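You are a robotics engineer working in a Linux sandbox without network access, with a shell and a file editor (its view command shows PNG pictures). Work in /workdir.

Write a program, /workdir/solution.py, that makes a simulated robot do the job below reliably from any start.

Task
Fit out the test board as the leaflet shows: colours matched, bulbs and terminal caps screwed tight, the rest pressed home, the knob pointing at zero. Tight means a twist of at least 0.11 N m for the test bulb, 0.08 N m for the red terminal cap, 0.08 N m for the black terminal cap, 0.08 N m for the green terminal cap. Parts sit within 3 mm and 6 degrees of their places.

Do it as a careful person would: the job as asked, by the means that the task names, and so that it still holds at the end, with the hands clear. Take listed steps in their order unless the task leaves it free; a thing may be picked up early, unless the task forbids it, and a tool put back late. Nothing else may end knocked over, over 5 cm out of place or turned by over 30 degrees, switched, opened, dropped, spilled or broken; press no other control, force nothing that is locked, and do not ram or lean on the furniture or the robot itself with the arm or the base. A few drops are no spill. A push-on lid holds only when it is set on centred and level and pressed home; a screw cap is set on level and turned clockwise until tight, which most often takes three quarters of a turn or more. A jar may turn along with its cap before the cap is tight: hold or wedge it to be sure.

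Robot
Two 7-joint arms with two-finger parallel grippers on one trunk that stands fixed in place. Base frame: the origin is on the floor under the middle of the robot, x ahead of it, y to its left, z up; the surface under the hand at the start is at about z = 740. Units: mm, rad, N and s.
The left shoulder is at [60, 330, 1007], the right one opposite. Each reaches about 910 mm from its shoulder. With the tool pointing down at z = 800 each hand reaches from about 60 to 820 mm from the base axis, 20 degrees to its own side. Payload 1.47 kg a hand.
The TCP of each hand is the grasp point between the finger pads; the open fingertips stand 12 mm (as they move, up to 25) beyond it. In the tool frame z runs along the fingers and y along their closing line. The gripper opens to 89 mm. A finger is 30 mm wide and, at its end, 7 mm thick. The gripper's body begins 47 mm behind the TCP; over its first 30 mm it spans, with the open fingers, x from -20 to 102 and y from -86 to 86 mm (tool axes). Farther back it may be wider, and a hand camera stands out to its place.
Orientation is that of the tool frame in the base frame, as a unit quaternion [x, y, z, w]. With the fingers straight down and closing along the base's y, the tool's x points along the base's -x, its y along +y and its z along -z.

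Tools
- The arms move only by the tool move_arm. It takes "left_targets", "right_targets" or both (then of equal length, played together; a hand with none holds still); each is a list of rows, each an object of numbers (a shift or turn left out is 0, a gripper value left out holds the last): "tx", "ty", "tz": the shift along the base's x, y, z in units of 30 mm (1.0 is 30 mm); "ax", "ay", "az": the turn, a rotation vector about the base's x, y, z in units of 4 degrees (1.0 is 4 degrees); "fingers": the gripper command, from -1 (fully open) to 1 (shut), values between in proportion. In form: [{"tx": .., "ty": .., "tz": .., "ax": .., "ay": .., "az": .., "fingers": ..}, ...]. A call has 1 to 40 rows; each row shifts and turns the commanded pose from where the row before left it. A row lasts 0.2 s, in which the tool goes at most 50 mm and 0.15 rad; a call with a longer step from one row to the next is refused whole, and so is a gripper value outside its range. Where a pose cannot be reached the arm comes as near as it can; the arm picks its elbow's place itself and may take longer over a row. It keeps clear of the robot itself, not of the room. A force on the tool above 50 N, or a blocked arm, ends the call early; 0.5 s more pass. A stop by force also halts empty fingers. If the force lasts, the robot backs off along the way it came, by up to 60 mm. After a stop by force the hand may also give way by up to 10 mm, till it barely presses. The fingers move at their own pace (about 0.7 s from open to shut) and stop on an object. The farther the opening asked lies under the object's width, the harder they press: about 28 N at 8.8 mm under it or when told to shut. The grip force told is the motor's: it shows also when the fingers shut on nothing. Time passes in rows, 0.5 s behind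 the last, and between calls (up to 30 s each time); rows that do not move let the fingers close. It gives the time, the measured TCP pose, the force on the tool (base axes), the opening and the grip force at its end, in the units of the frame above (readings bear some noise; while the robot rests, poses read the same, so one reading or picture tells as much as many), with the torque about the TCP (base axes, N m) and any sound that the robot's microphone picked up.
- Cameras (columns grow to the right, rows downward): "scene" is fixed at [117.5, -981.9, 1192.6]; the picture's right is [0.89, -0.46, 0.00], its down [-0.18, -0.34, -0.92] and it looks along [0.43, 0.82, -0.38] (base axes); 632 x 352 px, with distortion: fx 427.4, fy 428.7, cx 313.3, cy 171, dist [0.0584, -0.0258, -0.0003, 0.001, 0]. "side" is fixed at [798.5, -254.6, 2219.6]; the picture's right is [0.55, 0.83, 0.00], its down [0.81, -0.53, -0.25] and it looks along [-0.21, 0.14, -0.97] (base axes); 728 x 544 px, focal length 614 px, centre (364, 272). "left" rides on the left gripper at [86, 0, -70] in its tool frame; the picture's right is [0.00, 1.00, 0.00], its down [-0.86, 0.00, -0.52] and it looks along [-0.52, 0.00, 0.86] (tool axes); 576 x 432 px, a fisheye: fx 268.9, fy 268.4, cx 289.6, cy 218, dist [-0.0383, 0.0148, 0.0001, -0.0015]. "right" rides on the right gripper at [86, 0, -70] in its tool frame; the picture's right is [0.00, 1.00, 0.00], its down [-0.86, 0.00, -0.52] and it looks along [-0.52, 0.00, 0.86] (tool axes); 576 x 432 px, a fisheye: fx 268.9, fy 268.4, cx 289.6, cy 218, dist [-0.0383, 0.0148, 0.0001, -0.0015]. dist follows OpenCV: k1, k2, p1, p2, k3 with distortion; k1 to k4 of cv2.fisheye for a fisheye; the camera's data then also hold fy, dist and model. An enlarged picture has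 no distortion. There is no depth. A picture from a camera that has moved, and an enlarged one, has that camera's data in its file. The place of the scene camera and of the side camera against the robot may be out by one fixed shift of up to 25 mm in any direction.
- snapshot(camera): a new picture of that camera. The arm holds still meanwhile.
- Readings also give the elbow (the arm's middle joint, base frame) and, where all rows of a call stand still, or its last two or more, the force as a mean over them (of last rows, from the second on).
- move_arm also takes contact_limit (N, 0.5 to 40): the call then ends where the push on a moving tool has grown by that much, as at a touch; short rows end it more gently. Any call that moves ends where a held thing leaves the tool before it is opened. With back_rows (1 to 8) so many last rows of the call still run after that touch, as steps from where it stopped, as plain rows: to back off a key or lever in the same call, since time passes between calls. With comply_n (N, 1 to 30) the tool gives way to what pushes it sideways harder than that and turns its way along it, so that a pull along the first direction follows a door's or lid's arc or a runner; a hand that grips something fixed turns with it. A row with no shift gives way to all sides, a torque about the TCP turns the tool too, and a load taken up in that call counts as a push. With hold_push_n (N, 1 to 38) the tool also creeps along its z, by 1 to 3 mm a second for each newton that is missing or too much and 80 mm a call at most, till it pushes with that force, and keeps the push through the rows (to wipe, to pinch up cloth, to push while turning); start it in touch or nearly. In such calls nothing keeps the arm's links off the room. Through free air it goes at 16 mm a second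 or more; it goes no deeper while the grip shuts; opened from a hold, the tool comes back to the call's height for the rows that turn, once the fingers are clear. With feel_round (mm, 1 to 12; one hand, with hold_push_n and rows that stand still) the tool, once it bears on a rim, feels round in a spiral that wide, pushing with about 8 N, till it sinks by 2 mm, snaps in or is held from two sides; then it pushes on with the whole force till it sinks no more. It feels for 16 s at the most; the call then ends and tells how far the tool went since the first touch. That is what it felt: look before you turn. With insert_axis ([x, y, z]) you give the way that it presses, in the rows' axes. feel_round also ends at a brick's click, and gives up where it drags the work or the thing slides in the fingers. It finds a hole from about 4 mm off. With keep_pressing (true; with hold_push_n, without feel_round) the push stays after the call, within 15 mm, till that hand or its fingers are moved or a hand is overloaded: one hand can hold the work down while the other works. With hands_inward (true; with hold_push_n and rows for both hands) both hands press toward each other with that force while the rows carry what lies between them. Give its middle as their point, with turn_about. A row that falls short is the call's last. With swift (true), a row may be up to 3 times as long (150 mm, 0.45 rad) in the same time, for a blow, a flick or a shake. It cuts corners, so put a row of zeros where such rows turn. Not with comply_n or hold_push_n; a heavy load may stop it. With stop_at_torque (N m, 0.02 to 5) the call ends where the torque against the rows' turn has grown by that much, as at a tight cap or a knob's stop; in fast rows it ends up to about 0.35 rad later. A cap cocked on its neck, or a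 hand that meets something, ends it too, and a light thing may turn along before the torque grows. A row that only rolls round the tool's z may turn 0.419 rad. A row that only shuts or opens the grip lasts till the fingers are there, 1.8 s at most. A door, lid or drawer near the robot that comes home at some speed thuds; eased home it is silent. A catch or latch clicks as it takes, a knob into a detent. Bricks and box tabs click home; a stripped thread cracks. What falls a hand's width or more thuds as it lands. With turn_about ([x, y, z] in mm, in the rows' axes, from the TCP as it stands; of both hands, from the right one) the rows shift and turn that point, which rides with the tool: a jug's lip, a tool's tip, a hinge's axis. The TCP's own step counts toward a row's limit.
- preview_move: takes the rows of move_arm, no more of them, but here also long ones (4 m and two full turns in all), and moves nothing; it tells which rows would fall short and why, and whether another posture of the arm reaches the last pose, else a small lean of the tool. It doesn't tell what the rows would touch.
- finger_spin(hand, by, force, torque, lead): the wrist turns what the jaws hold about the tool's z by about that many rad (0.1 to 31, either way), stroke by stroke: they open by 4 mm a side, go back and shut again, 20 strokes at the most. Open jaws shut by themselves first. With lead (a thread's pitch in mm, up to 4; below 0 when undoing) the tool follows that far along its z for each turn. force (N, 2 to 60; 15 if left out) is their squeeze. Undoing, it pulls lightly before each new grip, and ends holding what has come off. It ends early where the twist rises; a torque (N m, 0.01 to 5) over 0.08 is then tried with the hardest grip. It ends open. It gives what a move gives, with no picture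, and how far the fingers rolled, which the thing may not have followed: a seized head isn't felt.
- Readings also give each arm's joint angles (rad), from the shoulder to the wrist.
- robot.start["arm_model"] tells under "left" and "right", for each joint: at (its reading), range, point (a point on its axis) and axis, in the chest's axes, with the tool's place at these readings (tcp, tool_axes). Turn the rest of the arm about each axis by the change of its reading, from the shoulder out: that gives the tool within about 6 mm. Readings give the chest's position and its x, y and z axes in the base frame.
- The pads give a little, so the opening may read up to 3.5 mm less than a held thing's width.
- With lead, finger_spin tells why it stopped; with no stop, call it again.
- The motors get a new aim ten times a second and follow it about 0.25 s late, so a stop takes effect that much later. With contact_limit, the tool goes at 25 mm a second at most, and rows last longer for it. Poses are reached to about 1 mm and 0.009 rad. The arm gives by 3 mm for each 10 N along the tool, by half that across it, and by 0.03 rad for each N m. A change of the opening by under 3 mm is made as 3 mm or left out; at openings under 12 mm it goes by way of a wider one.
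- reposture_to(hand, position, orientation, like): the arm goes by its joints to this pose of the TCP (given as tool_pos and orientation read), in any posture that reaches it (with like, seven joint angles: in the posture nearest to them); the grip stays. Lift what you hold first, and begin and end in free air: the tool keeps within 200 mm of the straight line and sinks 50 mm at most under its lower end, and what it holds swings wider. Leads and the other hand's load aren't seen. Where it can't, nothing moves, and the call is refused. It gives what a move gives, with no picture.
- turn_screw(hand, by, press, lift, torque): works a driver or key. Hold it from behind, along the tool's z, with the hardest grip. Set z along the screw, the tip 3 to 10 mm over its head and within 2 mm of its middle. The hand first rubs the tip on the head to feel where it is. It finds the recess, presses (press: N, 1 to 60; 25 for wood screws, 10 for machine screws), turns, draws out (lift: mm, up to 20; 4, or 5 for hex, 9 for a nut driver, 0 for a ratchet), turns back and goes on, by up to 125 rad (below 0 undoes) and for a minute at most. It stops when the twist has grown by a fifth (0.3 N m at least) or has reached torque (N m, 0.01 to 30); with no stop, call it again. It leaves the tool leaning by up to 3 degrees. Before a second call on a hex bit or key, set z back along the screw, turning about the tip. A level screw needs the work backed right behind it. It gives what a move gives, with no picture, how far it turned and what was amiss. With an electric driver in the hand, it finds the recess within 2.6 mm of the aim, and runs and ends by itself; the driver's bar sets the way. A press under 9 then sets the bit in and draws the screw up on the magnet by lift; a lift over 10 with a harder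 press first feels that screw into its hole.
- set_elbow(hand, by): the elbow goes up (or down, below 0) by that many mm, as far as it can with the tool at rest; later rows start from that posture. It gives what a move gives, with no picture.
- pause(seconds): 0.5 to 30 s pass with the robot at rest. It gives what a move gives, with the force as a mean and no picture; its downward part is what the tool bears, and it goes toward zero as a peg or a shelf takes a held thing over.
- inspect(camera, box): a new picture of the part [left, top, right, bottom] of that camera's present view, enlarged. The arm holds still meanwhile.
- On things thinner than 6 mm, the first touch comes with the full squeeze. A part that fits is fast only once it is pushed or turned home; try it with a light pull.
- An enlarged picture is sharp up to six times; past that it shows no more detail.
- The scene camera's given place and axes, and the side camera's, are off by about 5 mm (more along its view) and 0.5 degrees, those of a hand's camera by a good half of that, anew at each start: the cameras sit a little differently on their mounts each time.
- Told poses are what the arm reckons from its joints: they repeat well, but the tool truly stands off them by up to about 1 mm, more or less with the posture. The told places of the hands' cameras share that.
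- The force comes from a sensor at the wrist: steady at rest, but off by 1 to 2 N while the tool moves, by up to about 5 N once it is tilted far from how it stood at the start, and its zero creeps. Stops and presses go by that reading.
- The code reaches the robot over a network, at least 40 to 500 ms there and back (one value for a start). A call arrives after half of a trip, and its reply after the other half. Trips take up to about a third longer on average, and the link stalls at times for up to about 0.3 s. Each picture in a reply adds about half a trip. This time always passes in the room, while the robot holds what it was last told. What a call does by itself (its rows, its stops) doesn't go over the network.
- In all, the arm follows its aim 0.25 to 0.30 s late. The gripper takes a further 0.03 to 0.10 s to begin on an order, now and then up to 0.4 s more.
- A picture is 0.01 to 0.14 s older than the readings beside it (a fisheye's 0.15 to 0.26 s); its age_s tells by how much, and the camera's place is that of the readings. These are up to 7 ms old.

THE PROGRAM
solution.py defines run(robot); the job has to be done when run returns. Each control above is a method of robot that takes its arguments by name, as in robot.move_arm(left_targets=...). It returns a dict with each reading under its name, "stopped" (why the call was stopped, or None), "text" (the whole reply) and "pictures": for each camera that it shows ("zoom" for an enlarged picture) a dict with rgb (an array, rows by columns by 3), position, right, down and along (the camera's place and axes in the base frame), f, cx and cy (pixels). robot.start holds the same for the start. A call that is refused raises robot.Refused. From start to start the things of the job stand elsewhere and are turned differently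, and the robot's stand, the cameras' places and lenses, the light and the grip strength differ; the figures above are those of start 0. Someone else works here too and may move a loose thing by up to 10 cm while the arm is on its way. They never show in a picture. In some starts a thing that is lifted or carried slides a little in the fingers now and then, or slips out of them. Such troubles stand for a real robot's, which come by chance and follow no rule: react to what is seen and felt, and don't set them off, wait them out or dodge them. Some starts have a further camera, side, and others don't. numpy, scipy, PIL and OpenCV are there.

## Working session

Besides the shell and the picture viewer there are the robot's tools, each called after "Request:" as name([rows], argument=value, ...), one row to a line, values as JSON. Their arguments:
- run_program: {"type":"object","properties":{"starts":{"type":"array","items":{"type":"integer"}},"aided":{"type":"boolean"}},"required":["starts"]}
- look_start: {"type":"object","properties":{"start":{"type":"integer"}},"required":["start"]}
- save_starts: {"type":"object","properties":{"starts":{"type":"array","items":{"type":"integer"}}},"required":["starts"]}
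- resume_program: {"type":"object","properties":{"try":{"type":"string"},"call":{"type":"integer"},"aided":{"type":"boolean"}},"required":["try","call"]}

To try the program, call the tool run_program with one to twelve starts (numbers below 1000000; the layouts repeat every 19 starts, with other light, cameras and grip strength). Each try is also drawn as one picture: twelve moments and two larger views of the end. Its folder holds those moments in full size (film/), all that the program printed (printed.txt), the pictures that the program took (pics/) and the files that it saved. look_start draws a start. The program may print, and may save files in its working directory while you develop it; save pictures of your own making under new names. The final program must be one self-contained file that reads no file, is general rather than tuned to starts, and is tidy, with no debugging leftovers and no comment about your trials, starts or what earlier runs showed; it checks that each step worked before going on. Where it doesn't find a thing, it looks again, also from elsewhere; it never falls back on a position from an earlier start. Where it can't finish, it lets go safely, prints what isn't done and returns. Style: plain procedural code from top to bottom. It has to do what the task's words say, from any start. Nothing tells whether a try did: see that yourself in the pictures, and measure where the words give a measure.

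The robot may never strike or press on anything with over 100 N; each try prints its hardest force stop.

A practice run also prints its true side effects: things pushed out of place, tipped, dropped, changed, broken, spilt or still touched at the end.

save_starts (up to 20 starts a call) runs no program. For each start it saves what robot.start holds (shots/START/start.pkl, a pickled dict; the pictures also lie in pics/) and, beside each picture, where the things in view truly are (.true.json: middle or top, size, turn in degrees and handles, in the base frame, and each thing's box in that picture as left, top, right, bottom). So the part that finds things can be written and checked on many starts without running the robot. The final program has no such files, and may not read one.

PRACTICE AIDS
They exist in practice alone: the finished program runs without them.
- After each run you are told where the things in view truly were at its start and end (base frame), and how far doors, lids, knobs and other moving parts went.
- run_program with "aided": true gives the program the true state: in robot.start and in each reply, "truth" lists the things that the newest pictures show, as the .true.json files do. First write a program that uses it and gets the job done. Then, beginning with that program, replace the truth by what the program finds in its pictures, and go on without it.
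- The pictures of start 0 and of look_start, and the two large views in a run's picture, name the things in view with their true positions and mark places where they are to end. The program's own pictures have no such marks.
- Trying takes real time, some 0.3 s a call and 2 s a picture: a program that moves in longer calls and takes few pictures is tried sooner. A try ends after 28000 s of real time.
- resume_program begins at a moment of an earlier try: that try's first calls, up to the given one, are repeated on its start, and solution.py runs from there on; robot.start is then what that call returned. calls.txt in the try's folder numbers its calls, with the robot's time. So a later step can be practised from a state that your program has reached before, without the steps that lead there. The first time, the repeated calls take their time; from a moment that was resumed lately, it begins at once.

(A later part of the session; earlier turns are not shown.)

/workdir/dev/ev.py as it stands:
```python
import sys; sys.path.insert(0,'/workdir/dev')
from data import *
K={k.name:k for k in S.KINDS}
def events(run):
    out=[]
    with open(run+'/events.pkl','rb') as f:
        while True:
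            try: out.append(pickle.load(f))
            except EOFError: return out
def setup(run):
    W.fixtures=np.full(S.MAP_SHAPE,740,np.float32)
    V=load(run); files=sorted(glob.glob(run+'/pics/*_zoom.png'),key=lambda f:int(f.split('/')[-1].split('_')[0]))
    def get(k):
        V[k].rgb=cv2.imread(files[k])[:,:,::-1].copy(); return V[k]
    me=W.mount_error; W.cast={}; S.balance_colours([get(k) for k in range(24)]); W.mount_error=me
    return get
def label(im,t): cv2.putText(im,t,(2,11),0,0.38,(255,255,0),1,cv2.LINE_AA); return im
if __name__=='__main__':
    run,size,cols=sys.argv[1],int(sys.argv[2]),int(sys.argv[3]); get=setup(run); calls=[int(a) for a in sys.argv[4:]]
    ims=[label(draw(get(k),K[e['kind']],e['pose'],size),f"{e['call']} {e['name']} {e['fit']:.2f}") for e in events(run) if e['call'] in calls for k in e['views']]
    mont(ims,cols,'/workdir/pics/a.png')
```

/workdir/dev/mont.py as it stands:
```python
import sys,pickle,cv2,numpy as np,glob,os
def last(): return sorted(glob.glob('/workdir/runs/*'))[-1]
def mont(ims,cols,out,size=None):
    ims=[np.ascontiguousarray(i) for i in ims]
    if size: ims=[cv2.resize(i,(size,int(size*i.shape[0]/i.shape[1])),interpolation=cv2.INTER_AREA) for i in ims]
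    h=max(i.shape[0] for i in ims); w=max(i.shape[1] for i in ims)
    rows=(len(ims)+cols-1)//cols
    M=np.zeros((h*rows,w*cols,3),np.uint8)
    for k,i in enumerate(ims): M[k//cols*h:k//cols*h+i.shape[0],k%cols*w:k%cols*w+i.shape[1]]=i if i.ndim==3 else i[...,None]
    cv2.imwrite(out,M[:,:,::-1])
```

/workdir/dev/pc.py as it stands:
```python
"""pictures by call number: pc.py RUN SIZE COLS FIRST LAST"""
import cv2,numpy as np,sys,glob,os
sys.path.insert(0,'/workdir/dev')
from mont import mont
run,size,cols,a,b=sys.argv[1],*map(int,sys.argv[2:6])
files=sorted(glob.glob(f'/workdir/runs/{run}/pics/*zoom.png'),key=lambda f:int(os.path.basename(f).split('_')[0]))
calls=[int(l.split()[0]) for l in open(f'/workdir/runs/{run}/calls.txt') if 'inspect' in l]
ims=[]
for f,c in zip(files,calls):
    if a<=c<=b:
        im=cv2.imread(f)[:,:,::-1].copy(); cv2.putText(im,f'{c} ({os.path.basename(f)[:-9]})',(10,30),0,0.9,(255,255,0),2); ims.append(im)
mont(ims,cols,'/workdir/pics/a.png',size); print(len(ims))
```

View /workdir/pics/c.png

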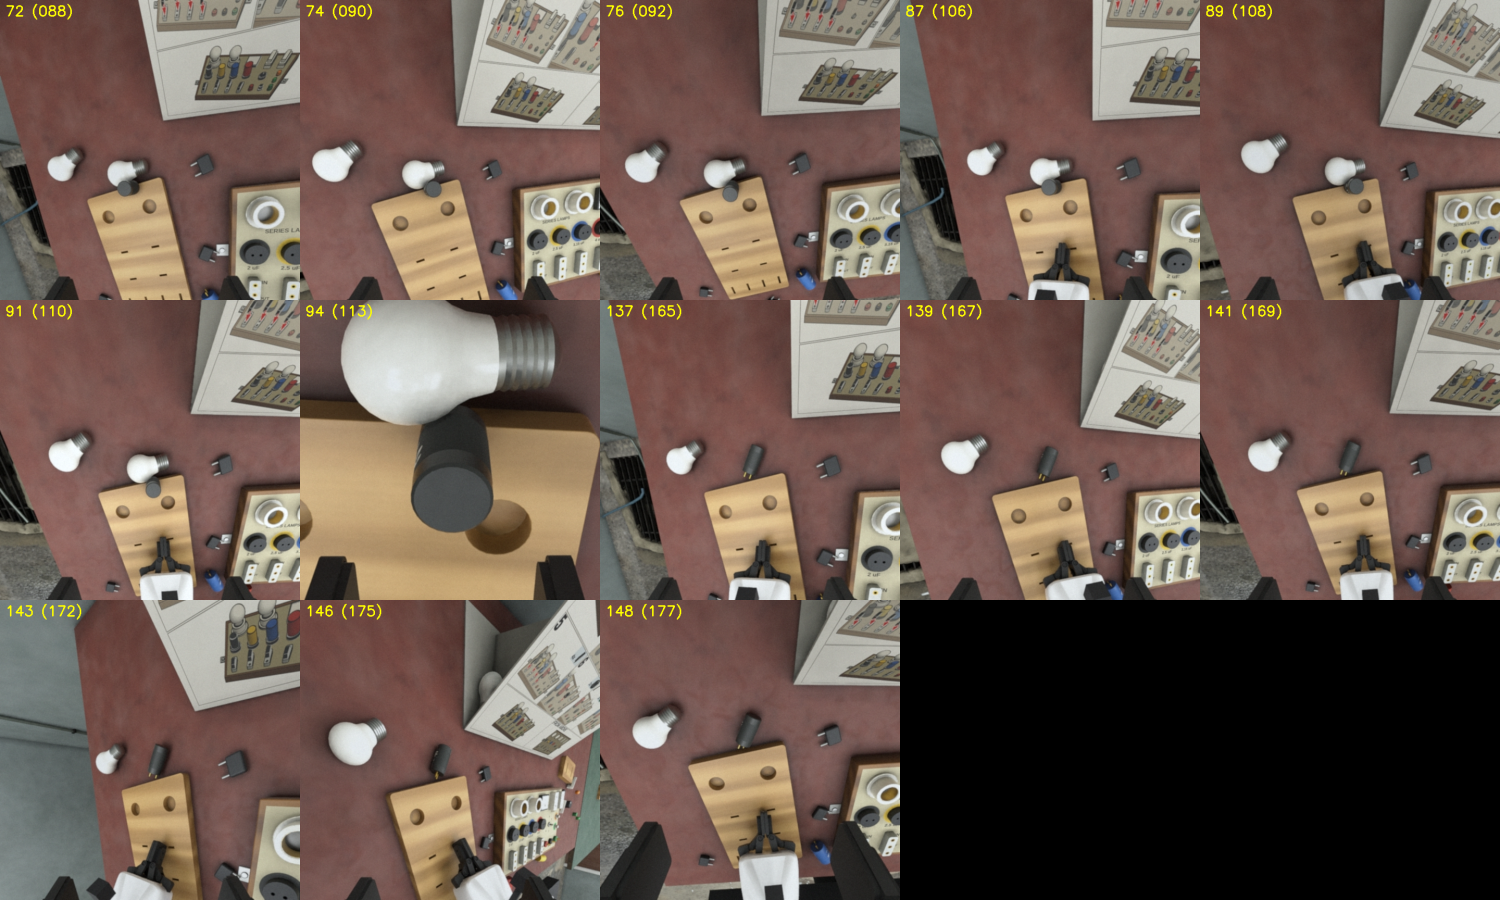

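View /workdir/pics/b.png

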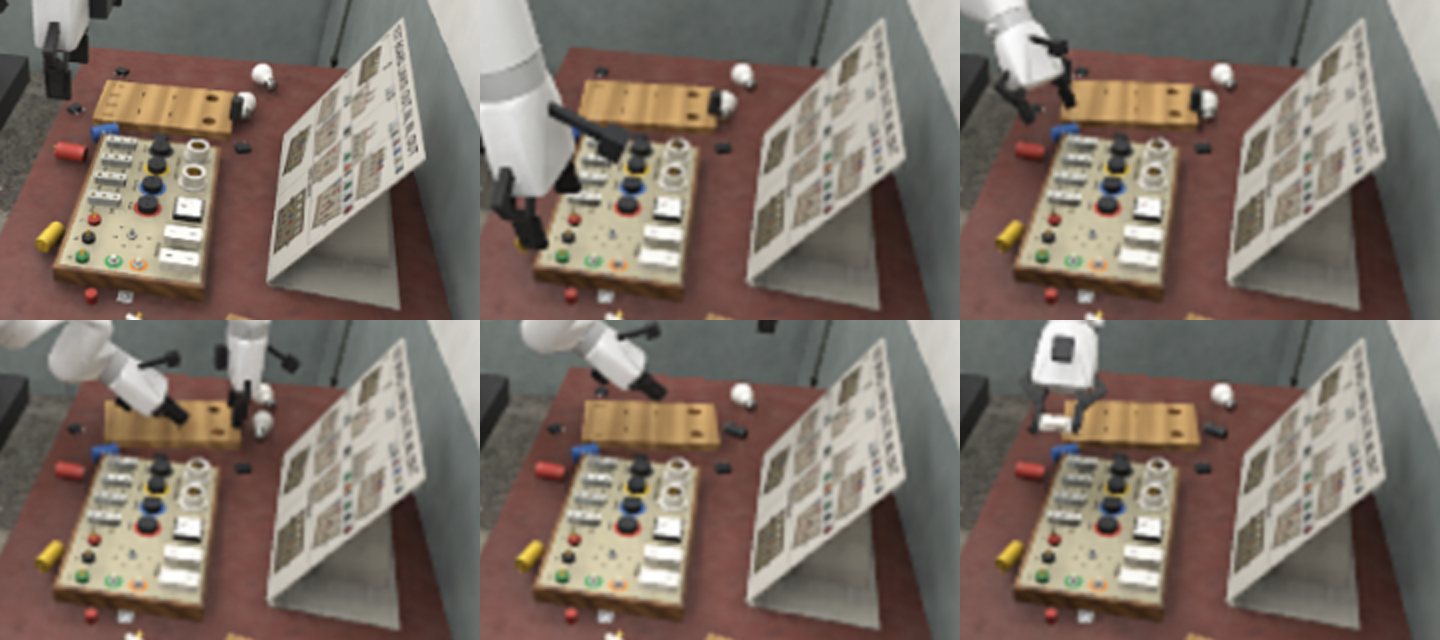

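```bash
cd /workdir; sed -n 1,365p dev/src/i_work.py
```

```text
# ---------------------------------------------------------------- keeping track of the parts

def missing_kinds():
    return [kind for kind in KINDS
            for _ in range(sum(k is kind for k, _ in STEPS) - sum(part.kind is kind for part in world.parts))]


def forget(part):
    world.parts = [other for other in world.parts if other is not part]
    world.held = {hand: None if held is part else held for hand, held in world.held.items()}
    redraw()


def lose(part, spot, why):
    """Gives up what is known of a part; the surroundings of the spot will be looked at next."""
    forget(part)
    world.to_look_at.append(np.r_[spot[:2], world.table])
    raise Setback("the " + part.kind.name + " " + why)


def take_stock(views):
    """Brings the list of loose parts up to date with new views."""
    views = [view for view in views if view is not None]
    for part in loose_parts():
        showing = views_of([view for view in views if shows(view, middle(part), part.kind.radius)], middle(part), 0)
        if len(showing) > 1:
            place, fit = settle(part, showing)
            log("  stock", part.kind.name, middle(part), part.fit, fit, apart(place, part.pose))  #DBG
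            if fit < 0.7 * min(part.fit, 1) or np.linalg.norm(apply(place, part.kind.middle) - middle(part)) > 5:
                forget(part)
    world.parts += detect(views, missing_kinds(), world.parts)
    redraw()


def look_round(spot, hands=HANDS):
    """Looks at a spot from three sides; again more aslant, where less gleams, if a part is still missing."""
    for slant in (0.25, 0.75):
        take_stock([look(spot, 190, 330, slant * side - Z, hands) for side in (Y, -Y, -X)])
        if not missing_kinds():
            return


def survey_again():
    world.survey_due, views = False, survey()
    map_fixtures(views)
    take_stock(views)


# ---------------------------------------------------------------- picking up and laying down

def withdraw(hand, vector):
    """Moves a hand straight out of a tight spot. After a push the arm may need to be told twice."""
    goal = shift(vector) @ tool(hand)
    if straight(hand, goal, 15) is None and not close(tool(hand), goal, 4, 5):
        straight(hand, goal, 15)


def shuts_on(hand, width, askew=False):
    """Shuts the fingers. Gives whether they hold something of this width, or less if it was askew between them."""
    return (8 if askew else width - 4.5) < set_fingers(hand, 0) < width + 2.5


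def take(hand, part, own, grip_pose, use):
    """Notes that a hand, meant to be at grip_pose, has shut on a part whose pose was own; the pads centre it."""
    off = apply(inverse(tool(hand)), grip_pose[:3, 3]) * [1, 0, 1]
    part.grip[hand] = shift(off) @ inverse(grip_pose) @ own
    part.pose, part.use, part.width = None, use, opening(hand)
    world.held[hand] = part
    redraw()


def check_held(hand):
    part = world.held[hand]
    if opening(hand) < min(part.width - 6, 5):
        lose(part, tool(hand)[:3, 3], "slipped out of the fingers")


def along_pads(grip, measured, pivot, ball):
    """Of a measured change of grip, only what the pads allow: a slide, a swivel, and for a ball a tilt toward them."""
    slide = (apply(measured @ inverse(grip), pivot) - pivot) * [1, 0, 1]
    return small_move(np.r_[pivot + slide, np.degrees(twist(grip, measured)) * [ball, 1, 0]]) @ shift(-pivot) @ grip


def centre_view(view, kind, own, axes):
    """Shifts a view's camera along the closing line, the y of the axes, till it shows a part between the pads."""
    seen = refine(kind, own, [(view, np.eye(4))], axes, (2, 1.5, 2.5, 0.7, 3, 0.7))[0]
    view.told = shift((apply(own, kind.middle) - apply(seen, kind.middle)) @ axes[:3, 1] * axes[:3, 1]) @ view.told


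def check_grip(hand, cameras):
    """Measures how a part sits in a hand with the cameras of these hands. One alone only tells of a clear slide."""
    part, place, both = world.held[hand], tool(hand), len(cameras) > 1
    kind, grip, ball = part.kind, part.grip[hand], part.kind is BULB and part.use == "axial"
    views = [photo(camera, apply(place @ grip, kind.middle), kind.radius + 12) for camera in cameras]
    check_held(hand)
    points, sights = apply(grip, kind.points), [(view, place) for view in views]
    pinched = points[(np.abs(points[:, 0]) < 15) & (points[:, 2] < tip(part.width))]
    pivot = apply(grip, BULB.waists[0] * Z) if ball else pinched.mean(0) if len(pinched) else tip(part.width) * Z
    downward = unit(-place[2, :3] * [1, 0, 1] + 0.01 * Z)
    axes = frame(np.cross(Y, downward), downward, pivot * [1, 0, 1])
    for view in views if both else ():
        centre_view(view, kind, place @ grip, place @ axes)
    measured, fit = refine(kind, grip, sights, axes, (2 if both else 0.4, 0.5, 2.5, 0.7, 3, 0.7))
    if fit < 0.9:
        wider = refine(kind, grip, sights, axes, (5 if both else 1, 0.5, 6, 1 + 7 * ball, 12, 1 + 7 * ball))
        measured, fit = wider if wider[1] > fit + 0.08 else (measured, fit)
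    if not both:
        measured = along_pads(grip, measured, axes[:3, 3], ball)
    elif kind.family == "capacitor":
        doubt = 7 if part.use == "axial" and part.shown else np.inf
        measured = inverse(place) @ find_pins(kind, place @ measured, views, doubt)
    if kind.family in ("cap", "knob"):
        measured = inverse(place) @ find_bore(kind, place @ measured, views)
    change = apply(measured, kind.bottom * Z) - apply(grip, kind.bottom * Z)
    slid = np.linalg.norm(change) > 2 or measured[:3, 2] @ grip[:3, 2] < np.cos(np.radians(6))
    log("  grip", kind.name, hand, len(cameras), "fit", fit, "foot moved", change, "turned", np.degrees(twist(grip, measured)), "SLID" * bool(slid))  #DBG
    event("grip", kind=kind.name, views=[v.number for v in views], before=tool(hand) @ grip, pose=tool(hand) @ measured, fit=fit)  #DBG
    clear = fit > (0.42 if kind is BULB else 0.5) and part.use != "rough"
    if clear and (both or slid):
        part.grip[hand] = measured
    if both and not clear or part.grip[hand][:3, 2] @ grip[:3, 2] < np.cos(np.radians(35)):
        part.use = "carry" if clear else "rough"
        raise Setback("the " + kind.name + " is not held as it should be")
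    if kind is KNOB and part.use == "axial":
        part.grip[hand] = inverse(place) @ aim_pointer(place @ part.grip[hand], views[0])


def recognise(part, view):
    """Checks in a close view that a part lies where it was, and corrects its pose."""
    place, fit = examine(part, [view])
    log("  hover", part.kind.name, "fit", part.fit, fit, "moved", apply(place, part.kind.middle) - middle(part), np.degrees(twist(part.pose, place)))  #DBG
    event("hover", kind=part.kind.name, views=[view.number], before=part.pose, pose=place, fit=fit)  #DBG
    if fit < 0.55:
        lose(part, middle(part), "is not where it was")
    part.pose = place


def on_its_pins(part):
    return part.kind.family == "capacitor" and part.pose[2, 2] > 0.7 and not on_board(part.pose[:3, 3])


def in_a_rack(part):
    return on_its_pins(part) and bool(world.racks) and part.pose[2, 3] > world.table + 13


def work_loose(hand, gap):
    """Rocks a gripped part under a pull, leaning it to and fro. Gives whether it comes free.

    The fingers creep up the part, so they grip afresh now and then, too quickly for it to sink back.
    """
    unladen, ahead = force_on(hand)[2], tool(hand)[:3, 0]
    rocking = np.outer([1, 0, 0, -1, -1, 0, 0, 1] * 3, 12 * tool(hand)[:3, 1])
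    for _ in range(6):
        if nudge(hand, 5 * Z, 5 * Z, *rocking) or nudge(hand, 14 * ahead, *rocking) or nudge(hand, 4 * Z - 10 * ahead):
            return False
        log("  rocked", tool(hand)[:3, 3], force_on(hand), tool(OTHER[hand])[:3, 3], force_on(OTHER[hand]))  #DBG
        if force_on(hand)[2] > unladen - 2:
            return True
        nudge(hand, *[-2 * Z - 0.8 * ahead] * 5)
        set_fingers(hand, gap)
        if nudge(hand, -4 * Z) or not shuts_on(hand, world.held[hand].width):
            return False
    return False


def pick_up(grasp, stuck=False):
    """Grips a part and lifts it. Gives whether it came; one that stays stuck is let go again."""
    part, hand, planned = grasp.part, grasp.hand, squared(grasp.part)
    log("PICK", part.kind.name, hand, grasp.use, middle(part), "cost", float(grasp.cost), "z", (planned @ grasp.tool)[:3, 2], "w", float(grasp.width), float(grasp.gap))  #DBG
    redraw()
    try:
        travel(hand, planned @ grasp.tool @ shift(-STANDOFF * Z), grasp.gap)
        recognise(part, photo(hand, middle(part), part.kind.radius + 20))
    except Setback:
        world.failed_grasps.append(planned @ grasp.tool)
        raise
    place = part.pose @ facing(part.kind, part.pose, planned[:3, 0]) @ grasp.tool
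    redraw([part])
    room = finger_room(place, grasp.width)
    if not close(place, planned @ grasp.tool, *((1.5, 2.5) if room is None else (15, 15))):
        raise Setback("the " + part.kind.name + " has to be taken otherwise")
    gap = grasp.gap if room is None else room[1]
    if abs(gap - opening(hand)) > 2:
        set_fingers(hand, gap)
    unladen, own, spot, part.shown = force_on(hand)[2], part.pose, middle(part), False
    if approach(hand, place, place[:3, 2]) < 2.5 and shuts_on(hand, grasp.width, grasp.use == "rough"):
        take(hand, part, own, place, grasp.use)
        if stuck and not work_loose(hand, gap):
            let_go(hand, gap, own)
            withdraw(hand, STANDOFF * Z)
            return False
        withdraw(hand, 60 * Z)
        check_held(hand)
        if force_on(hand)[2] > unladen - 6 and tool(hand)[2, 3] > place[2, 3] + 40:
            return True
        approach(hand, place, -Z)
    world.failed_grasps.append(place)
    set_fingers(hand, gap)
    withdraw(hand, -STANDOFF * place[:3, 2])
    lose(part, spot, "could not be picked up")


def fresh_grasp(old):
    """The best grasp with which the same hand can pull at a part, after a new look at it."""
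    look_round(middle(old.part), [old.hand])
    for part in filter(in_a_rack, loose_parts(old.part.kind)):
        redraw([part])
        grasp = pulling_grasp(old.hand, part)
        redraw()
        if grasp is not None:
            return grasp
    raise Setback("the " + old.part.kind.name + " has to be taken otherwise")


def bear_down(hand, force):
    """Lets a hand that is in touch bear down till it reads this force."""
    inward = unit((SHOULDER[hand] - tool(hand)[:3, 3]) * [1, 1, 0])
    for _ in range(10):
        missing = min(force - force_on(hand)[2], 7)
        if missing > 1.5:
            nudge(hand, missing * (GIVE_OUT * inward - GIVE_UP * Z))


def pull_out(grasp):
    """Picks up a part that sticks in a rack while the other hand holds the rack down."""
    grasp = fresh_grasp(grasp)
    name, hand, place = grasp.part.kind.name, OTHER[grasp.hand], steadying(grasp)
    log("HOLD", None if place is None else place[:3, 2:].T, middle(grasp.part))  #DBG
    if place is None:
        world.failed_grasps.append(squared(grasp.part) @ grasp.tool)
        raise Setback("the rack of the " + name + " cannot be held")
    travel(hand, shift(STANDOFF * Z) @ place, 0)
    unladen = force_on(hand)[2]
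    try:
        approach(hand, shift(-5 * Z) @ place, -Z, slowly=9)
        for _ in range(4):
            bear_down(hand, unladen + 31)
            if not close(tool(hand), place, 25, 10):
                break
            grasp = fresh_grasp(grasp)
            if pick_up(grasp, stuck=True):
                return
        raise Setback("the " + name + " did not come free")
    finally:
        withdraw(hand, (STANDOFF + 25) * Z)


def drag(grasp):
    """Presses lightly on a part with the shut fingertips and slides it over the table."""
    part, hand = grasp.part, grasp.hand
    log("DRAG", part.kind.name, hand, middle(part), grasp.way, grasp.place[:3, 2])  #DBG
    redraw()
    travel(hand, shift(STANDOFF * Z) @ grasp.place, 0)
    if 1 < approach(hand, shift(-5 * Z) @ grasp.place, -Z, limit=3, slowly=9) < 9:
        follow(hand, between(tool(hand), shift(grasp.way) @ tool(hand), 2.5), hold_push_n=4)
    withdraw(hand, STANDOFF * Z)
    lose(part, middle(part), "had to be dragged free")


def let_go(hand, gap, own):
    """Opens a hand; its part then has the given pose."""
    world.held[hand].pose, world.held[hand] = own, None
    set_fingers(hand, gap)
    redraw()


def put_down(hand):
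    """Lays a hand's part on the bare table, where it is easy to take again."""
    part = world.held[hand]
    check_grip(hand, [hand])
    holding = part.kind, hand, part.grip[hand], part.width, tool(hand)[:3, 3]
    steady = None if part.setbacks > 4 or part.use == "rough" else better_place(*holding)
    own = any_place(*holding) if steady is None else steady
    log("PUT", part.kind.name, hand, own[:3, 3], "z", (own @ inverse(part.grip[hand]))[:3, 2])  #DBG
    doubt = 2 * part.kind.radius * (part.use == "rough")
    travel(hand, shift((55 + doubt / 2) * Z) @ own @ inverse(part.grip[hand]))
    check_grip(hand, [hand])
    now, wanted = (apply(there, part.kind.corners)[:, 2].min() for there in (tool(hand) @ part.grip[hand], own))
    place = shift((wanted - now - 2) * Z) @ tool(hand)
    # A part that has swivelled in the fingers touches early, but gives way at a second touch.
    down = any(approach(hand, place, -Z, limit=4, slowly=7) < short for short in (10, 10, 10, 10 + doubt))
    check_held(hand)
    if not down:
        withdraw(hand, 50 * Z)
        part.use = "rough"
        world.to_look_at.append(np.r_[apply(own, part.kind.middle)[:2], world.table])
        raise Setback("something is in the way of the " + part.kind.name)
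    let_go(hand, part.width + 16, own)
    withdraw(hand, 20 * Z - 40 * place[:3, 2])
    if steady is None:
        lose(part, middle(part), "had to be left to find its own rest")


# ---------------------------------------------------------------- from hand to hand

MEETING = np.array([430.0, 0, 915])


def presented(giver):
    """A held part's pose in its hand, rolled so that its x points where the hand that holds it sideways is."""
    part, grip = world.held[giver], world.held[giver].grip[giver]
    return grip @ (facing(part.kind, grip, -Z, 90) if part.use == "side" else facing(part.kind, grip, X))


def receiving(giver):
    """The tool pose and opening with which the other hand takes a part, clear of the giver's fingers."""
    part, own = world.held[giver], presented(giver)
    pads = apply(inverse(own), pad_points(round(part.width)))
    taken = pads[np.abs(pads[:, 0]) < 18, 2]
    if part.use != "axial":
        tips = shift(taken.max(initial=part.kind.hold - 2.5) * Z + 2.5 * Z) @ FROM_ABOVE
    else:
        tips = shift(taken.min(initial=part.kind.shank + 2.5) * Z - 17.5 * Z) @ SIDEWAYS @ shift(4.4 * Z)
    grip, width = gripped(part.kind, inverse(part.grip[giver]) @ own @ tips)
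    return tool(giver) @ part.grip[giver] @ inverse(grip), width


def present(giver):
    """Brings both hands together, at right angles or face to face, and measures the grip with both cameras."""
    use = world.held[giver].use
    across = SIDE[OTHER[giver] if use == "axial" else giver] * Y
    own = frame(X + Z, -across, MEETING + 45 * Z) if use == "foot" else frame(Z + across, Z - across, MEETING)
    travel(giver, own @ inverse(presented(giver)))
    check_held(giver)
    place, width = receiving(giver)
    travel(OTHER[giver], place @ shift(-80 * Z), max(width + 18, 40))
    check_grip(giver, [giver, OTHER[giver]])
    world.held[giver].shown = True


def hand_over(giver):
    """Passes a part from a hand that holds it by the shank to one that takes it from the top, or back."""
    part, taker = world.held[giver], OTHER[giver]
    log("PASS", part.kind.name, giver, part.use)  #DBG
    present(giver)
    place, width = receiving(giver)
    own, given_width = tool(giver) @ part.grip[giver], part.width
    if width < 8 or approach(taker, place, place[:3, 2]) > 2.5 or not shuts_on(taker, width):
        set_fingers(taker, width + 18)
        withdraw(taker, -80 * place[:3, 2])
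        raise Setback("the " + part.kind.name + " could not be passed on")
    take(taker, part, own, place, "side" if part.use == "axial" else "axial")
    let_go(giver, given_width + 20, None)
    withdraw(giver, -70 * tool(giver)[:3, 2])
    check_grip(taker, [taker, giver])


# ---------------------------------------------------------------- setting parts in

PITCH = {"bulb": 3.6, "cap": 1.0}
TWIST = {"bulb": 0.15, "cap": 0.12}
LEAST_ROLL = 12.0  # rad; a thread that gets tight sooner is cocked
HEIGHT_DOUBT = 4.0  # by which a height felt with an arm may be out
PUSH = {"fuse": 24, "capacitor": 24, "link": 12, "knob": 8, "lens": 6, "bulb": 5, "cap": 5}  # with the part in the grip
GIVE_UP, GIVE_OUT = 0.85, 0.27  # mm by which an arm gives for each newton that it bears


def height_over(hand, seat):
    return (tool(hand) @ world.held[hand].grip[hand] - seat)[2, 3]


def force_on(hand):
    return np.array(world.readings[hand + "_ft_force"])
```

```bash
cd /workdir; awk '$1>=270 && $1<=400 {printf "%s:%s:%s ", $1,$2,substr($4,1,4)}' runs/053_start368/calls.txt; python3 dev/pc.py 053_start368 250 6 285 370; cat dev/drops.py
```

```text
270:654.1:move 271:655.1:move 272:657.2:move 273:657.3:insp 274:657.5:insp 275:660.6:repo 276:664.9:repo 277:665.0:insp 278:668.5:move 279:669.7:move 280:671.0:move 281:672.2:move 282:673.5:move 283:674.7:move 284:676.0:move 285:677.2:move 286:678.5:move 287:679.7:move 288:681.0:move 289:682.2:move 290:683.5:move 291:683.6:insp 292:685.3:move 293:686.7:move 294:688.0:move 295:690.7:move 296:691.9:move 297:693.2:move 298:694.4:move 299:695.7:move 300:696.9:move 301:698.2:move 302:699.5:move 303:701.1:move 304:702.2:move 305:704.9:repo 306:705.0:insp 307:709.8:move 308:710.8:move 309:712.9:move 310:714.9:repo 311:716.4:move 312:718.4:repo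 313:718.5:insp 314:720.5:move 315:720.6:insp 316:722.3:move 317:722.5:insp 318:728.3:repo 319:728.4:insp 320:731.6:repo 321:734.9:repo 322:735.0:insp 323:737.0:repo 324:737.1:insp 325:742.5:repo 326:743.9:move 327:746.3:repo 328:746.4:insp 329:749.2:move 330:749.3:insp 331:752.0:move 332:752.2:insp 333:754.3:move 334:754.4:insp 335:757.1:move 336:757.2:insp 337:760.0:move 338:760.1:insp 339:762.0:repo 340:762.1:insp 341:764.9:move 342:765.0:insp 343:767.7:move 344:767.8:insp 345:770.0:move 346:770.1:insp 347:772.8:move 348:772.9:insp 349:775.7:move 350:775.8:insp 351:777.7:move 352:780.3:repo 353:780.4:insp 354:783.9:move 355:784.0:insp 356:786.8:move 357:786.9:insp 358:789.0:move 359:789.1:insp 360:791.9:move 361:792.0:insp 362:794.7:move 363:794.8:insp 364:796.6:repo 365:796.8:insp 366:799.5:move 367:799.6:insp 368:802.4:move 369:802.5:insp 370:804.6:move 371:804.7:insp 372:807.5:move 373:807.6:insp 374:810.3:move 375:810.4:insp 376:817.3:move 377:819.8:repo 378:819.9:insp 379:822.6:move 380:822.8:insp 381:825.6:move 382:825.8:insp 383:827.9:move 384:828.0:insp 385:830.8:move 386:830.9:insp 387:833.6:move 388:833.7:insp 389:835.4:repo 390:835.5:insp 391:838.3:move 392:838.4:insp 393:841.1:move 394:841.3:insp 395:843.4:move 396:843.5:insp 397:846.3:move 398:846.4:insp 399:849.1:move 400:849.2:insp 29
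import sys; sys.path.insert(0,'/workdir/dev')
from ev import *
NAME={'test bulb':'bulb','fuse carrier':'fuse','shorting link':'link','regulator knob':'knob'}
def drops(run):
    get=setup(run); out=[]
    for e in events(run):
        if e['name']=='drop':
            e['V']=[get(k) for k in e['views']]; e['run']=run
            c=[np.array(t['centre']) for t in e['truth'] if NAME.get(t['name'],t['name'])==e['kind']]
            c=[p for p in c if not any(n==e['kind'] and np.linalg.norm(S.apply(P,K[n].middle)-p)<8 for n,P in e['known'])]
            e['true']=c[0] if c else None; e['cast']=dict(W.cast); e['me']=W.mount_error; out.append(e)
    return out
def crop(v,c,r,size):
    u=S.project(v,c); k=size/(2*r*v.f/S.apply(S.inverse(S.eye(v)),c)[2])
    return cv2.warpAffine(v.rgb,np.array([[k,0,size/2-k*u[0]],[0,k,size/2-k*u[1]]]),(size,size),flags=cv2.INTER_CUBIC)
if __name__=='__main__':
    ims=[]
    for n in (0,3,8,16):
        for e in drops(f'runs/024_start{n}'):
            c=e['true'] if e['true'] is not None else e['spot']
            ims.append(label(crop(e['V'][0],c,K[e['kind']].radius*1.6 if e['true'] is not None else 90,170),f"{n} {e['call']} {e['kind']} {'' if e['true'] is None else round(c[2])}"))
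    mont(ims,10,'pics/a.png')
```

View /workdir/pics/a.png

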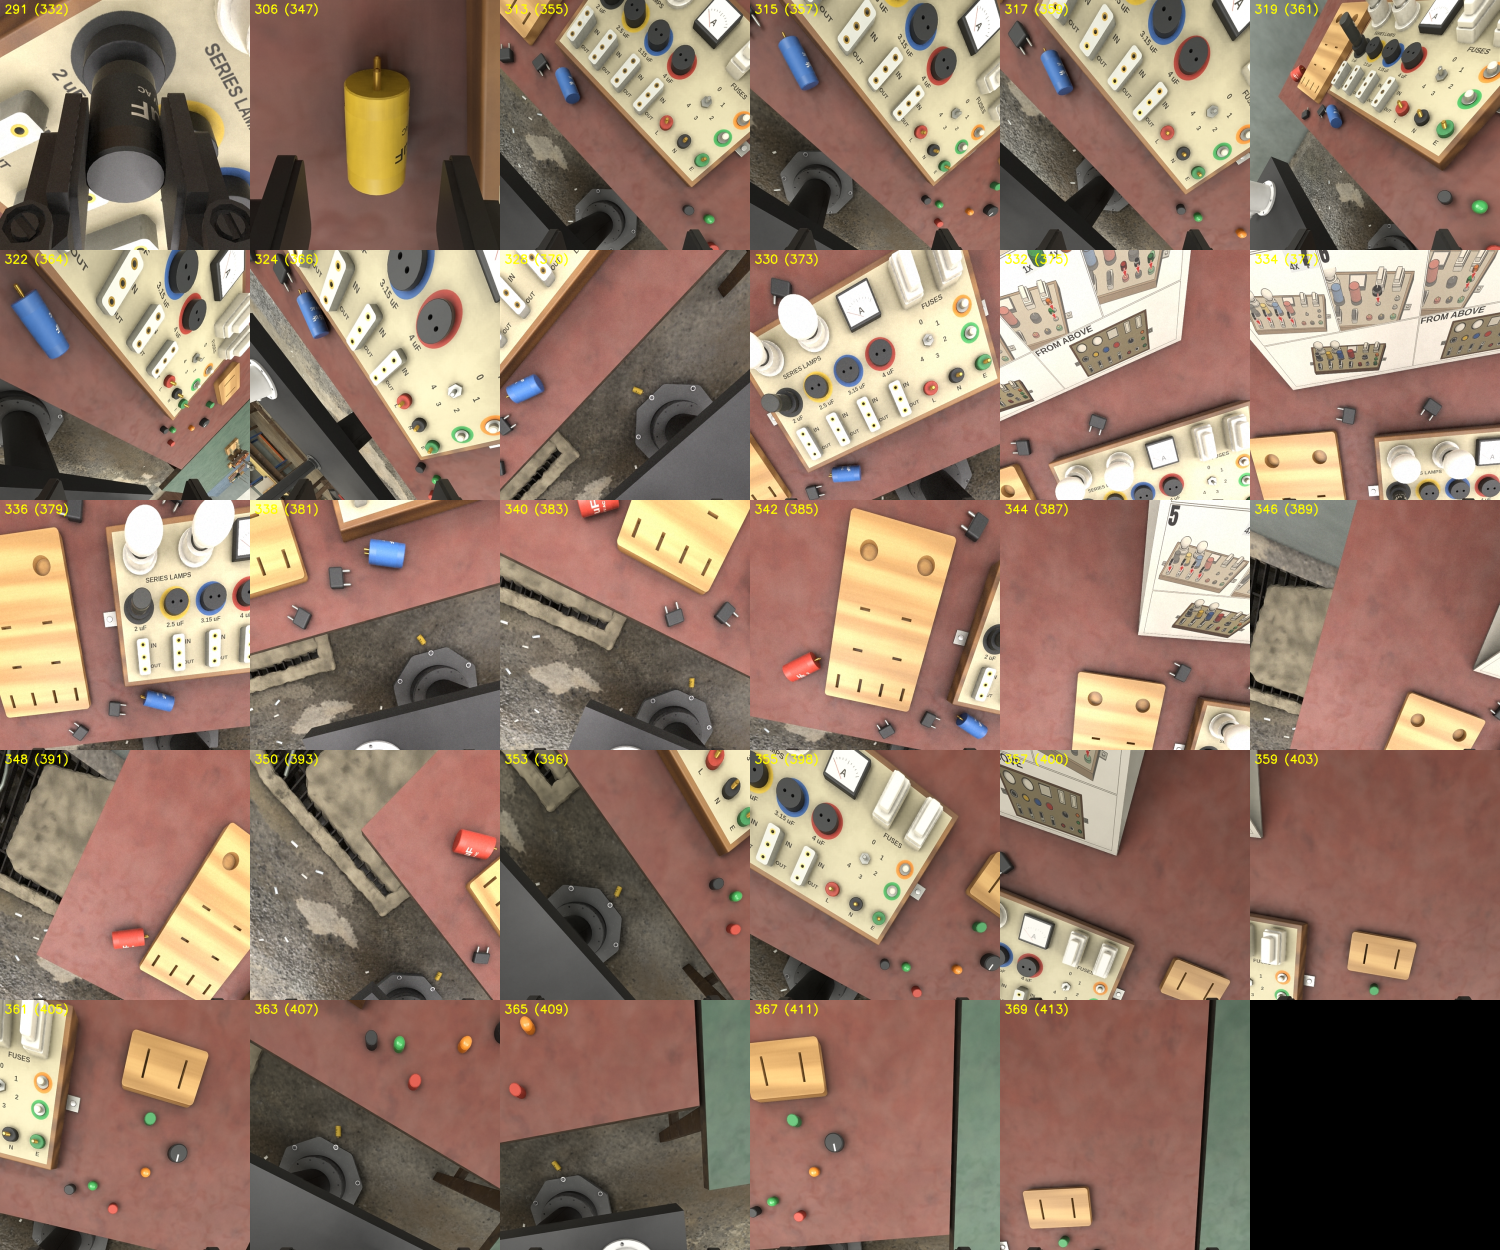

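```bash
cd /workdir; cat dev/src/c_motion.py
```

```text
# ---------------------------------------------------------------- keeping clear of things

CELL = 2.0
MAP_CORNER = np.array([0.0, -900])
MAP_SHAPE = (620, 900)
ROOMY = 12  # clearance for travelling
ARM_RADIUS = 70


def cells(points):
    index = ((np.asarray(points)[..., :2] - MAP_CORNER) / CELL).round().astype(int)
    return np.clip(index[..., 0], 0, MAP_SHAPE[0] - 1), np.clip(index[..., 1], 0, MAP_SHAPE[1] - 1)


def redraw(without=()):
    """Renews the map of heights from the fixtures and from the parts that are not in a hand."""
    tops = world.fixtures.copy()
    for part in world.parts:
        if part.pose is not None and not any(part is other for other in without):
            points = apply(part.pose, part.kind.points)
            np.maximum.at(tops, cells(points), points[:, 2])
    world.heights = {0: tops}


def heights(margin):
    """The map of heights with every thing grown by a margin; fingers may graze the bare table."""
    if margin not in world.heights:
        size = 2 * int(margin / CELL) + 1
        kernel = cv2.getStructuringElement(cv2.MORPH_ELLIPSE if margin <= ROOMY else cv2.MORPH_RECT, (size, size))
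        grown = cv2.dilate(world.heights[0], kernel)
        world.heights[margin] = grown + margin * ((grown > world.table + 0.5) | (margin >= ROOMY))
    return world.heights[margin]


def free(points, margin):
    return (points[:, 2] > heights(margin)[cells(points)]).all()


def outline(hand, width=None):
    """Points of a hand and of what it holds, in the tool frame."""
    points = hand_points(round(max(opening(hand), 0) if width is None else width))
    part = world.held[hand]
    return points if part is None else np.vstack([points, apply(part.grip[hand], part.kind.points[::4])])


def arm_points(hand, place, q):
    """Points along the middle of an arm, from its foot to its flange."""
    bends = [SHOULDER[hand] - 260 * Z, SHOULDER[hand], *elbow_and_wrist(hand, q), apply(place, -190 * Z)]
    return np.vstack([np.linspace(a, b, 6) for a, b in zip(bends, bends[1:])])


def fits(hand, place, q, points, margin):
    """Whether hand and arm keep off the table's things and off the arm's own foot."""
    arm, hand_in_base = arm_points(hand, place, q), apply(place, points)
    return (free(hand_in_base, margin) and free(arm[12:], ARM_RADIUS)
            and cdist(hand_in_base[::12], arm[:12]).min() > ARM_RADIUS + 25)


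def gap_between_arms(first, second):
    """Each of the two is given as the points of its hand and the points along its arm."""
    return min(cdist(first[0], second[0]).min(), cdist(first[0], second[1]).min() - ARM_RADIUS,
               cdist(first[1], second[0]).min() - ARM_RADIUS, cdist(first[1], second[1]).min() - 2 * ARM_RADIUS)


def limb(hand, place, q, points):
    return apply(place, points[::12]), arm_points(hand, place, q)


# ---------------------------------------------------------------- moving

def call(name, **arguments):
    try:
        reply = getattr(world.robot, name)(**arguments)
    except world.robot.Refused as refusal:
        log("refused", name, refusal)  #DBG
        raise Setback(f"{name} was refused: {refusal}") from None
    if "left_tool_pos" in reply:
        world.readings = reply
    for line in re.findall(r"heard:(.*)", reply["text"]):
        world.sounds += re.findall(r"[a-z]+", line)
    record(name, arguments, reply)  #DBG
    return reply


def tool(hand):
    return pose(Rotation.from_quat(world.readings[hand + "_orientation"]).as_matrix(),
                world.readings[hand + "_tool_pos"])


def joints(hand):
    return np.array(world.readings[hand + "_joint angles"])


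def opening(hand):
    return world.readings[hand + "_width"]


def finger_command(width):
    return float(np.clip(1 - 2 * width / OPEN, -1, 1))


def set_fingers(hand, width):
    call("move_arm", **{hand + "_targets": [{"fingers": finger_command(width)}]})
    return opening(hand)


def between(start, goal, step):
    """Poses on the straight way to a goal, no more than a step or a row's turn apart."""
    distance, angle = apart(start, goal)
    whole = twist(start, goal)
    return [pose(Rotation.from_rotvec(t * whole).as_matrix() @ start[:3, :3], (1 - t) * start[:3, 3] + t * goal[:3, 3])
            for t in np.linspace(0, 1, int(max(distance / step, angle / 7)) + 2)[1:]]


def follow(hand, way, **options):
    """Moves through the poses and lets the arm settle. Returns why it was stopped, or None."""
    rows = [dict(zip(("tx", "ty", "tz", "ax", "ay", "az"),
                     np.r_[(b[:3, 3] - a[:3, 3]) / 30, np.degrees(twist(a, b)) / 4].tolist()))
            for a, b in zip([tool(hand)] + way, way)] + [{}, {}]
    for first in range(0, len(rows), 40):
        stopped = call("move_arm", **{hand + "_targets": rows[first:first + 40]}, **options)["stopped"]
        if stopped:
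            return stopped
    return None


def straight(hand, goal, step=30.0):
    return follow(hand, between(tool(hand), goal, step))


def approach(hand, goal, along, limit=5, slowly=5):
    """Goes to a pose along a direction, the last millimetres slowly, and stops at a touch.

    Returns how far short of the pose it is.
    """
    distance = (goal - tool(hand))[:3, 3] @ along
    lined_up, near = (shift(-back * along) @ goal for back in (max(distance - 15, slowly), slowly))
    way = between(tool(hand), lined_up, 5) + between(lined_up, near, 5) + between(near, goal, 1.3)
    follow(hand, way, contact_limit=limit)
    return (goal - tool(hand))[:3, 3] @ along


def swing(hand, goal, q):
    """Moves by the joints to a pose, in parts if the arm finds no way at once. Returns why it stopped, or None."""
    log("swing", hand, goal[:3, 3], "dq", q - joints(hand))  #DBG
    for parts in (1, 4, 9):
        stops = [(tool_at(hand, stop), stop) for stop in np.linspace(joints(hand), q, parts + 1)[1:-1]]
        with suppress(Setback):
            for place, like in stops + [(goal, q)]:
                stopped = call("reposture_to", hand=hand, position=place[:3, 3].tolist(), like=like.tolist(),
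                               orientation=Rotation.from_matrix(place[:3, :3]).as_quat().tolist())["stopped"]
                if stopped:
                    return stopped
            return None
    return "no way was found"


def passable(hand, way, margin):
    """Whether a hand can pass through these poses and postures while the other holds still.

    With no margin given, only the other arm is in question, as on the way straight up.
    """
    points, other = outline(hand), OTHER[hand]
    still = limb(other, tool(other), joints(other), outline(other))
    least_gap = min(35, gap_between_arms(limb(hand, tool(hand), joints(hand), points), still) - 3)
    return (all(margin is None or fits(hand, place, q, points, margin) for place, q in way)
            and all(gap_between_arms(limb(hand, place, q, points), still) > least_gap for place, q in way))


def can_slide(hand, start, goal, margin):
    """Whether the straight way is clear; start and goal are a pose and its posture each."""
    way = between(start[0], goal[0], 15)
    return passable(hand, list(zip(way, np.linspace(start[1], goal[1], len(way) + 1)[1:])), margin)


def can_swing(hand, start, goal):
    """Whether the even move of all joints is clear, and keeps so near the line that the arm will take it."""
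    count = int((np.abs(goal[1] - start[1]) * [700, 700, 700, 600, 300, 300, 130]).max() / 20) + 3
    way = [(tool_at(hand, q), q) for q in np.linspace(start[1], goal[1], count)]
    track = np.array([place[:3, 3] for place, _ in way])
    return (np.linalg.norm(track - np.linspace(track[0], track[-1], count), axis=1).max() < 160
            and track[:, 2].min() > track[[0, -1], 2].min() - 30 and passable(hand, way, ROOMY))


def raised(hand, stop, level):
    """A pose and its posture lifted to a level, and drawn toward the shoulder if the arm needs that."""
    place, q = stop
    inward = unit((SHOULDER[hand] - place[:3, 3]) * [1, 1, 0])
    for back in (0, 30, 70, 120) if level > place[2, 3] + 5 else ():
        lifted = shift((level - place[2, 3]) * Z + back * inward) @ place
        lifted_q = posture(hand, lifted, q)
        if lifted_q is not None:
            return lifted, lifted_q
    return stop


def detours(hand, start, goal):
    """Yields lists of stops between two others: none, one midway on the line or by the joints, one by the shoulder."""
    yield []
    q = (start[1] + goal[1]) / 2
    on_line = pose(tool_at(hand, q)[:3, :3], (start[0][:3, 3] + goal[0][:3, 3]) / 2)
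    for place, near in ((on_line, q), (beside_shoulder(hand, 35), None), (beside_shoulder(hand, 0), None)):
        if posture(hand, place, near) is not None:
            yield [(place, posture(hand, place, near))]
    yield [(tool_at(hand, q), q)]


def next_leg(hand, goal):
    """The first leg of a clear way to a goal: the pose, and the posture if it is to go by the joints.

    Short ways go straight. Others go up, across by the joints, perhaps by way of a further stop, and down.
    """
    here, ideal = (tool(hand), joints(hand)), posture(hand, tool(hand), joints(hand))
    end = goal, posture(hand, goal, here[1])
    short = (end[1] is not None and apart(here[0], goal)[1] < 30 and np.linalg.norm((goal - here[0])[:2, 3]) < 260
             and can_slide(hand, here, end, ROOMY if np.linalg.norm((goal - here[0])[:2, 3]) > 40 else 2))
    if short and (ideal is None or np.abs(ideal - here[1]).max() < 0.7 or not free(apply(here[0], outline(hand)), 40)):
        return goal, None
    end = goal, posture(hand, goal)
    ways = []
    for rise in (0, 150, 200, 250, 300) if end[1] is not None else ():
        up, over = (raised(hand, stop, world.table + rise) for stop in (here, end))
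        ways += [(number, rise, up, stops + [over]) for number, stops in enumerate(detours(hand, up, over))]
    for _, _, up, stops in sorted(ways, key=lambda way: way[:2]):
        if (all(can_swing(hand, a, b) for a, b in zip([up] + stops, stops))
                and can_slide(hand, stops[-1], end, 2) and can_slide(hand, here, up, None)):
            return stops[0] if up is here else (up[0], None)
    return (goal, None) if short else None


def way_out(hand):
    """A straight leg toward its own side for a hand that is hemmed in, or None."""
    here = tool(hand), joints(hand)
    for aside, rise, back in product((150, 60, 0), (40, 0), (0, 60)):
        goal = shift([-back, SIDE[hand] * aside, rise]) @ here[0]
        q = posture(hand, goal, here[1])
        if aside + rise + back and q is not None and can_slide(hand, here, (goal, q), 2):
            return goal, None
    return None


def clear_leg(hand, goal):
    """The next leg toward a goal. Where there is none, the hands first go back to where they rest."""
    if goal is REST[hand]:
        return next_leg(hand, goal) or way_out(hand)
    leg = next_leg(hand, goal)
    for idle in (OTHER[hand], hand, OTHER[hand]):
        if leg is None and (idle == hand or world.held[idle] is None) and not resting(idle):
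            with suppress(Setback):
                rest(idle)
            leg = next_leg(hand, goal)
    return leg


def travel(hand, goal, width=None):
    """Takes a hand through free air to a goal."""
    if width is not None and abs(opening(hand) - width) > 2:
        set_fingers(hand, width)
    misses = 0
    for _ in range(8):
        leg = clear_leg(hand, goal)
        if leg is None:
            raise Setback("there is no clear way for the " + hand + " hand")
        if straight(hand, leg[0]) if leg[1] is None else swing(hand, *leg):
            raise Setback("the " + hand + " hand was stopped on its way")
        if close(tool(hand), goal, 3, 1.5):
            return
        misses += not close(tool(hand), leg[0], 3, 1.5)
        if misses > 1:
            break
    raise Setback("the " + hand + " hand did not get there")


def beside_shoulder(hand, bearing):
    outward = heading(SIDE[hand] * bearing)
    return frame(outward, -Z, SHOULDER[hand] + 370 * outward)


REST = {hand: beside_shoulder(hand, 35) for hand in HANDS}
RESTING_LIMB = {hand: limb(hand, REST[hand], posture(hand, REST[hand]), hand_points(round(OPEN))) for hand in HANDS}


def resting(hand):
    return apart(tool(hand), REST[hand])[0] < 20


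def rest(hand):
    if not resting(hand):
        travel(hand, REST[hand])
```

```bash
cd /workdir; cat dev/dbg.py; cat dev/lg.sh; grep -n -B14 -A12 "slipped out" runs/049_start338/log.txt | cut -c1-260 | head -60; grep -c "slipped out" runs/0[34]*/printed.txt | grep -v ":0" | wc -l
```

```text
import pickle, traceback, time, os
np.set_printoptions(precision=2, suppress=True, linewidth=200)
DBG = SimpleNamespace(file=None, views=[], calls=0, events=[])


def log(*words):
    if DBG.file is None:
        DBG.file = open("log.txt" if os.path.basename(os.getcwd()) != "workdir" else "/tmp/log.txt", "w", buffering=1)
    t = getattr(world, "readings", {}).get("time", 0)
    print(f"[{DBG.calls} {t:.0f}]", *[f"{w:.2f}" if isinstance(w, float) else w for w in words], file=DBG.file)


def record(name, arguments, reply):
    DBG.calls += 1
    extra = " | ".join(l for l in reply["text"].split("\n") if not l.startswith(("left_", "right_", "chest", "time", "left joints", "right joints", "stops so far")))
    if name != "inspect" and (extra.strip() or name not in ("move_arm", "reposture_to") or len(arguments) > 1 and name == "move_arm"):
        hand = arguments.get("hand") or ("left" if "left_targets" in arguments else "right")
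        log("   >", name, hand, {k: v for k, v in arguments.items() if "targets" not in k and k not in ("hand", "like", "position", "orientation", "insert_axis")}, tool(hand)[:3, 3], "F", reply.get(hand + "_ft_force"),
            "w", opening(hand), extra.replace("; the commanded pose now lies on the row's line, as far along as the tool got", "")[:260])


def record_view(view):
    view.call = DBG.calls
    view.number = len(DBG.views)
    DBG.views.append(SimpleNamespace(**{k: v for k, v in vars(view).items() if k != "rgb"}))


plain_photo = photo


def photo(*arguments):
    view = plain_photo(*arguments)
    record_view(view)
    return view


def event(name, **data):
    with open("events.pkl" if os.path.basename(os.getcwd()) != "workdir" else "/tmp/events.pkl", "ab") as f:
        pickle.dump(dict(name=name, call=DBG.calls, **data), f)


job = run


def run(robot):
    try:
        job(robot)
    except Exception:
        log(traceback.format_exc())
        print(traceback.format_exc()[-600:])
    pickle.dump(dict(views=DBG.views, mount=world.mount, mount_error=world.mount_error), open("views.pkl", "wb"))
    print("cpu", round(time.process_time()))
#!/bin/bash
grep -vE "swing|maybe|leaning|found|stock|true_up" $1/log.txt | sed -e 's/stopped in row [0-9]* ([a-z]* hand): //; s/the force on the tool changed by as much as was asked/TOUCH/; s/; the commanded pose is now the measured one//; s/it sank and bears again, or is held from two sides/SANK/; s/the [a-z]* tool went since the first touch/went/; s/> move_arm//; s/.contact_limit.: /cl/; s/.hold_push_n.: /push/; s/.feel_round.: /feel/; s/stops so far: [0-9]*, the hardest at [0-9]* N//; s/  */ /g' | cut -c1-200
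24
```

```bash
cd /workdir; grep -h -o "stopped[^|]*" runs/0[34]*/log.txt | sed 's/[0-9.]\+/N/g; s/left\|right/H/g' | sort | uniq -c | sort -rn | head -12 | cut -c1-200; f=$(grep -l "slipped out" runs/04[89]*/printed.txt | head -1); d=$(dirname $f); echo $d; cat $f; bash dev/lg.sh $d | grep -n -iE -B6 -A4 "thud|left the|no longer|lost" | head -50
```

```text
   1466 stopped in row N (H hand): the force on the tool changed by as much as was asked
    288 stopped: the twist at the wrist rose to the torque asked for
     88 stopped in row N (H hand): it sank and bears again, or is held from two sides; the commanded pose is now the measured one
     18 stopped in row N (H hand): the force on the tool passed its limit at N N (the readings are from after the stop); the commanded pose is now the measured one
     12 stopped in row N (H hand): the held thing H the tool; the commanded pose is now the measured one
      8 stopped (H hand): the held thing H the tool; the commanded pose is now the measured one
      7 stopped on its way 
      3 stopped in row N (H hand): the force on the tool changed by as much as was asked (hand on the other arm)
      2 stopped on its way
runs/048_start324
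Setback: the blue capacitor slipped out of the fingers
The board is fitted out.
cpu 106
248-[381 884] touch at -0.41 ['snap']
249-[384 887] seated yellow capacitor 1.17 [ 0.2 -0.5 1.49] [ 0.11 0.32 -0.03]
250-[384 887] PICK blue capacitor left carry [812.39 38.34 755.14] cost 26.76 z [ 0.35 -0.21 -0.91] w 29.89 47.89
251-[387 895] pins [ 2.72 -0.48] 0 0
252-[387 895] hover blue capacitor fit 1.14 1.45 moved [ 0.43 -0.7 0.2 ] [ 0.19 0.2 -0.04]
253-[388 902] left {cl5} [802.3 42.3 772.6] F [-0.4, 0.3, -0.7] w 47.30 
254:[390 904] left {} [802.5 42.1 828.8] F [-0.4, 0.1, -0.4] w 0.00 the held thing left the tool
255-[390 904] SETBACK the blue capacitor slipped out of the fingers 
256-[397 913] pins [ 4.5 -2.57] 6 6
257-[397 913] pins [-2.65 4.48] -12 6
258-[397 913] pins [ 5.03 -2.36] 2 2
```

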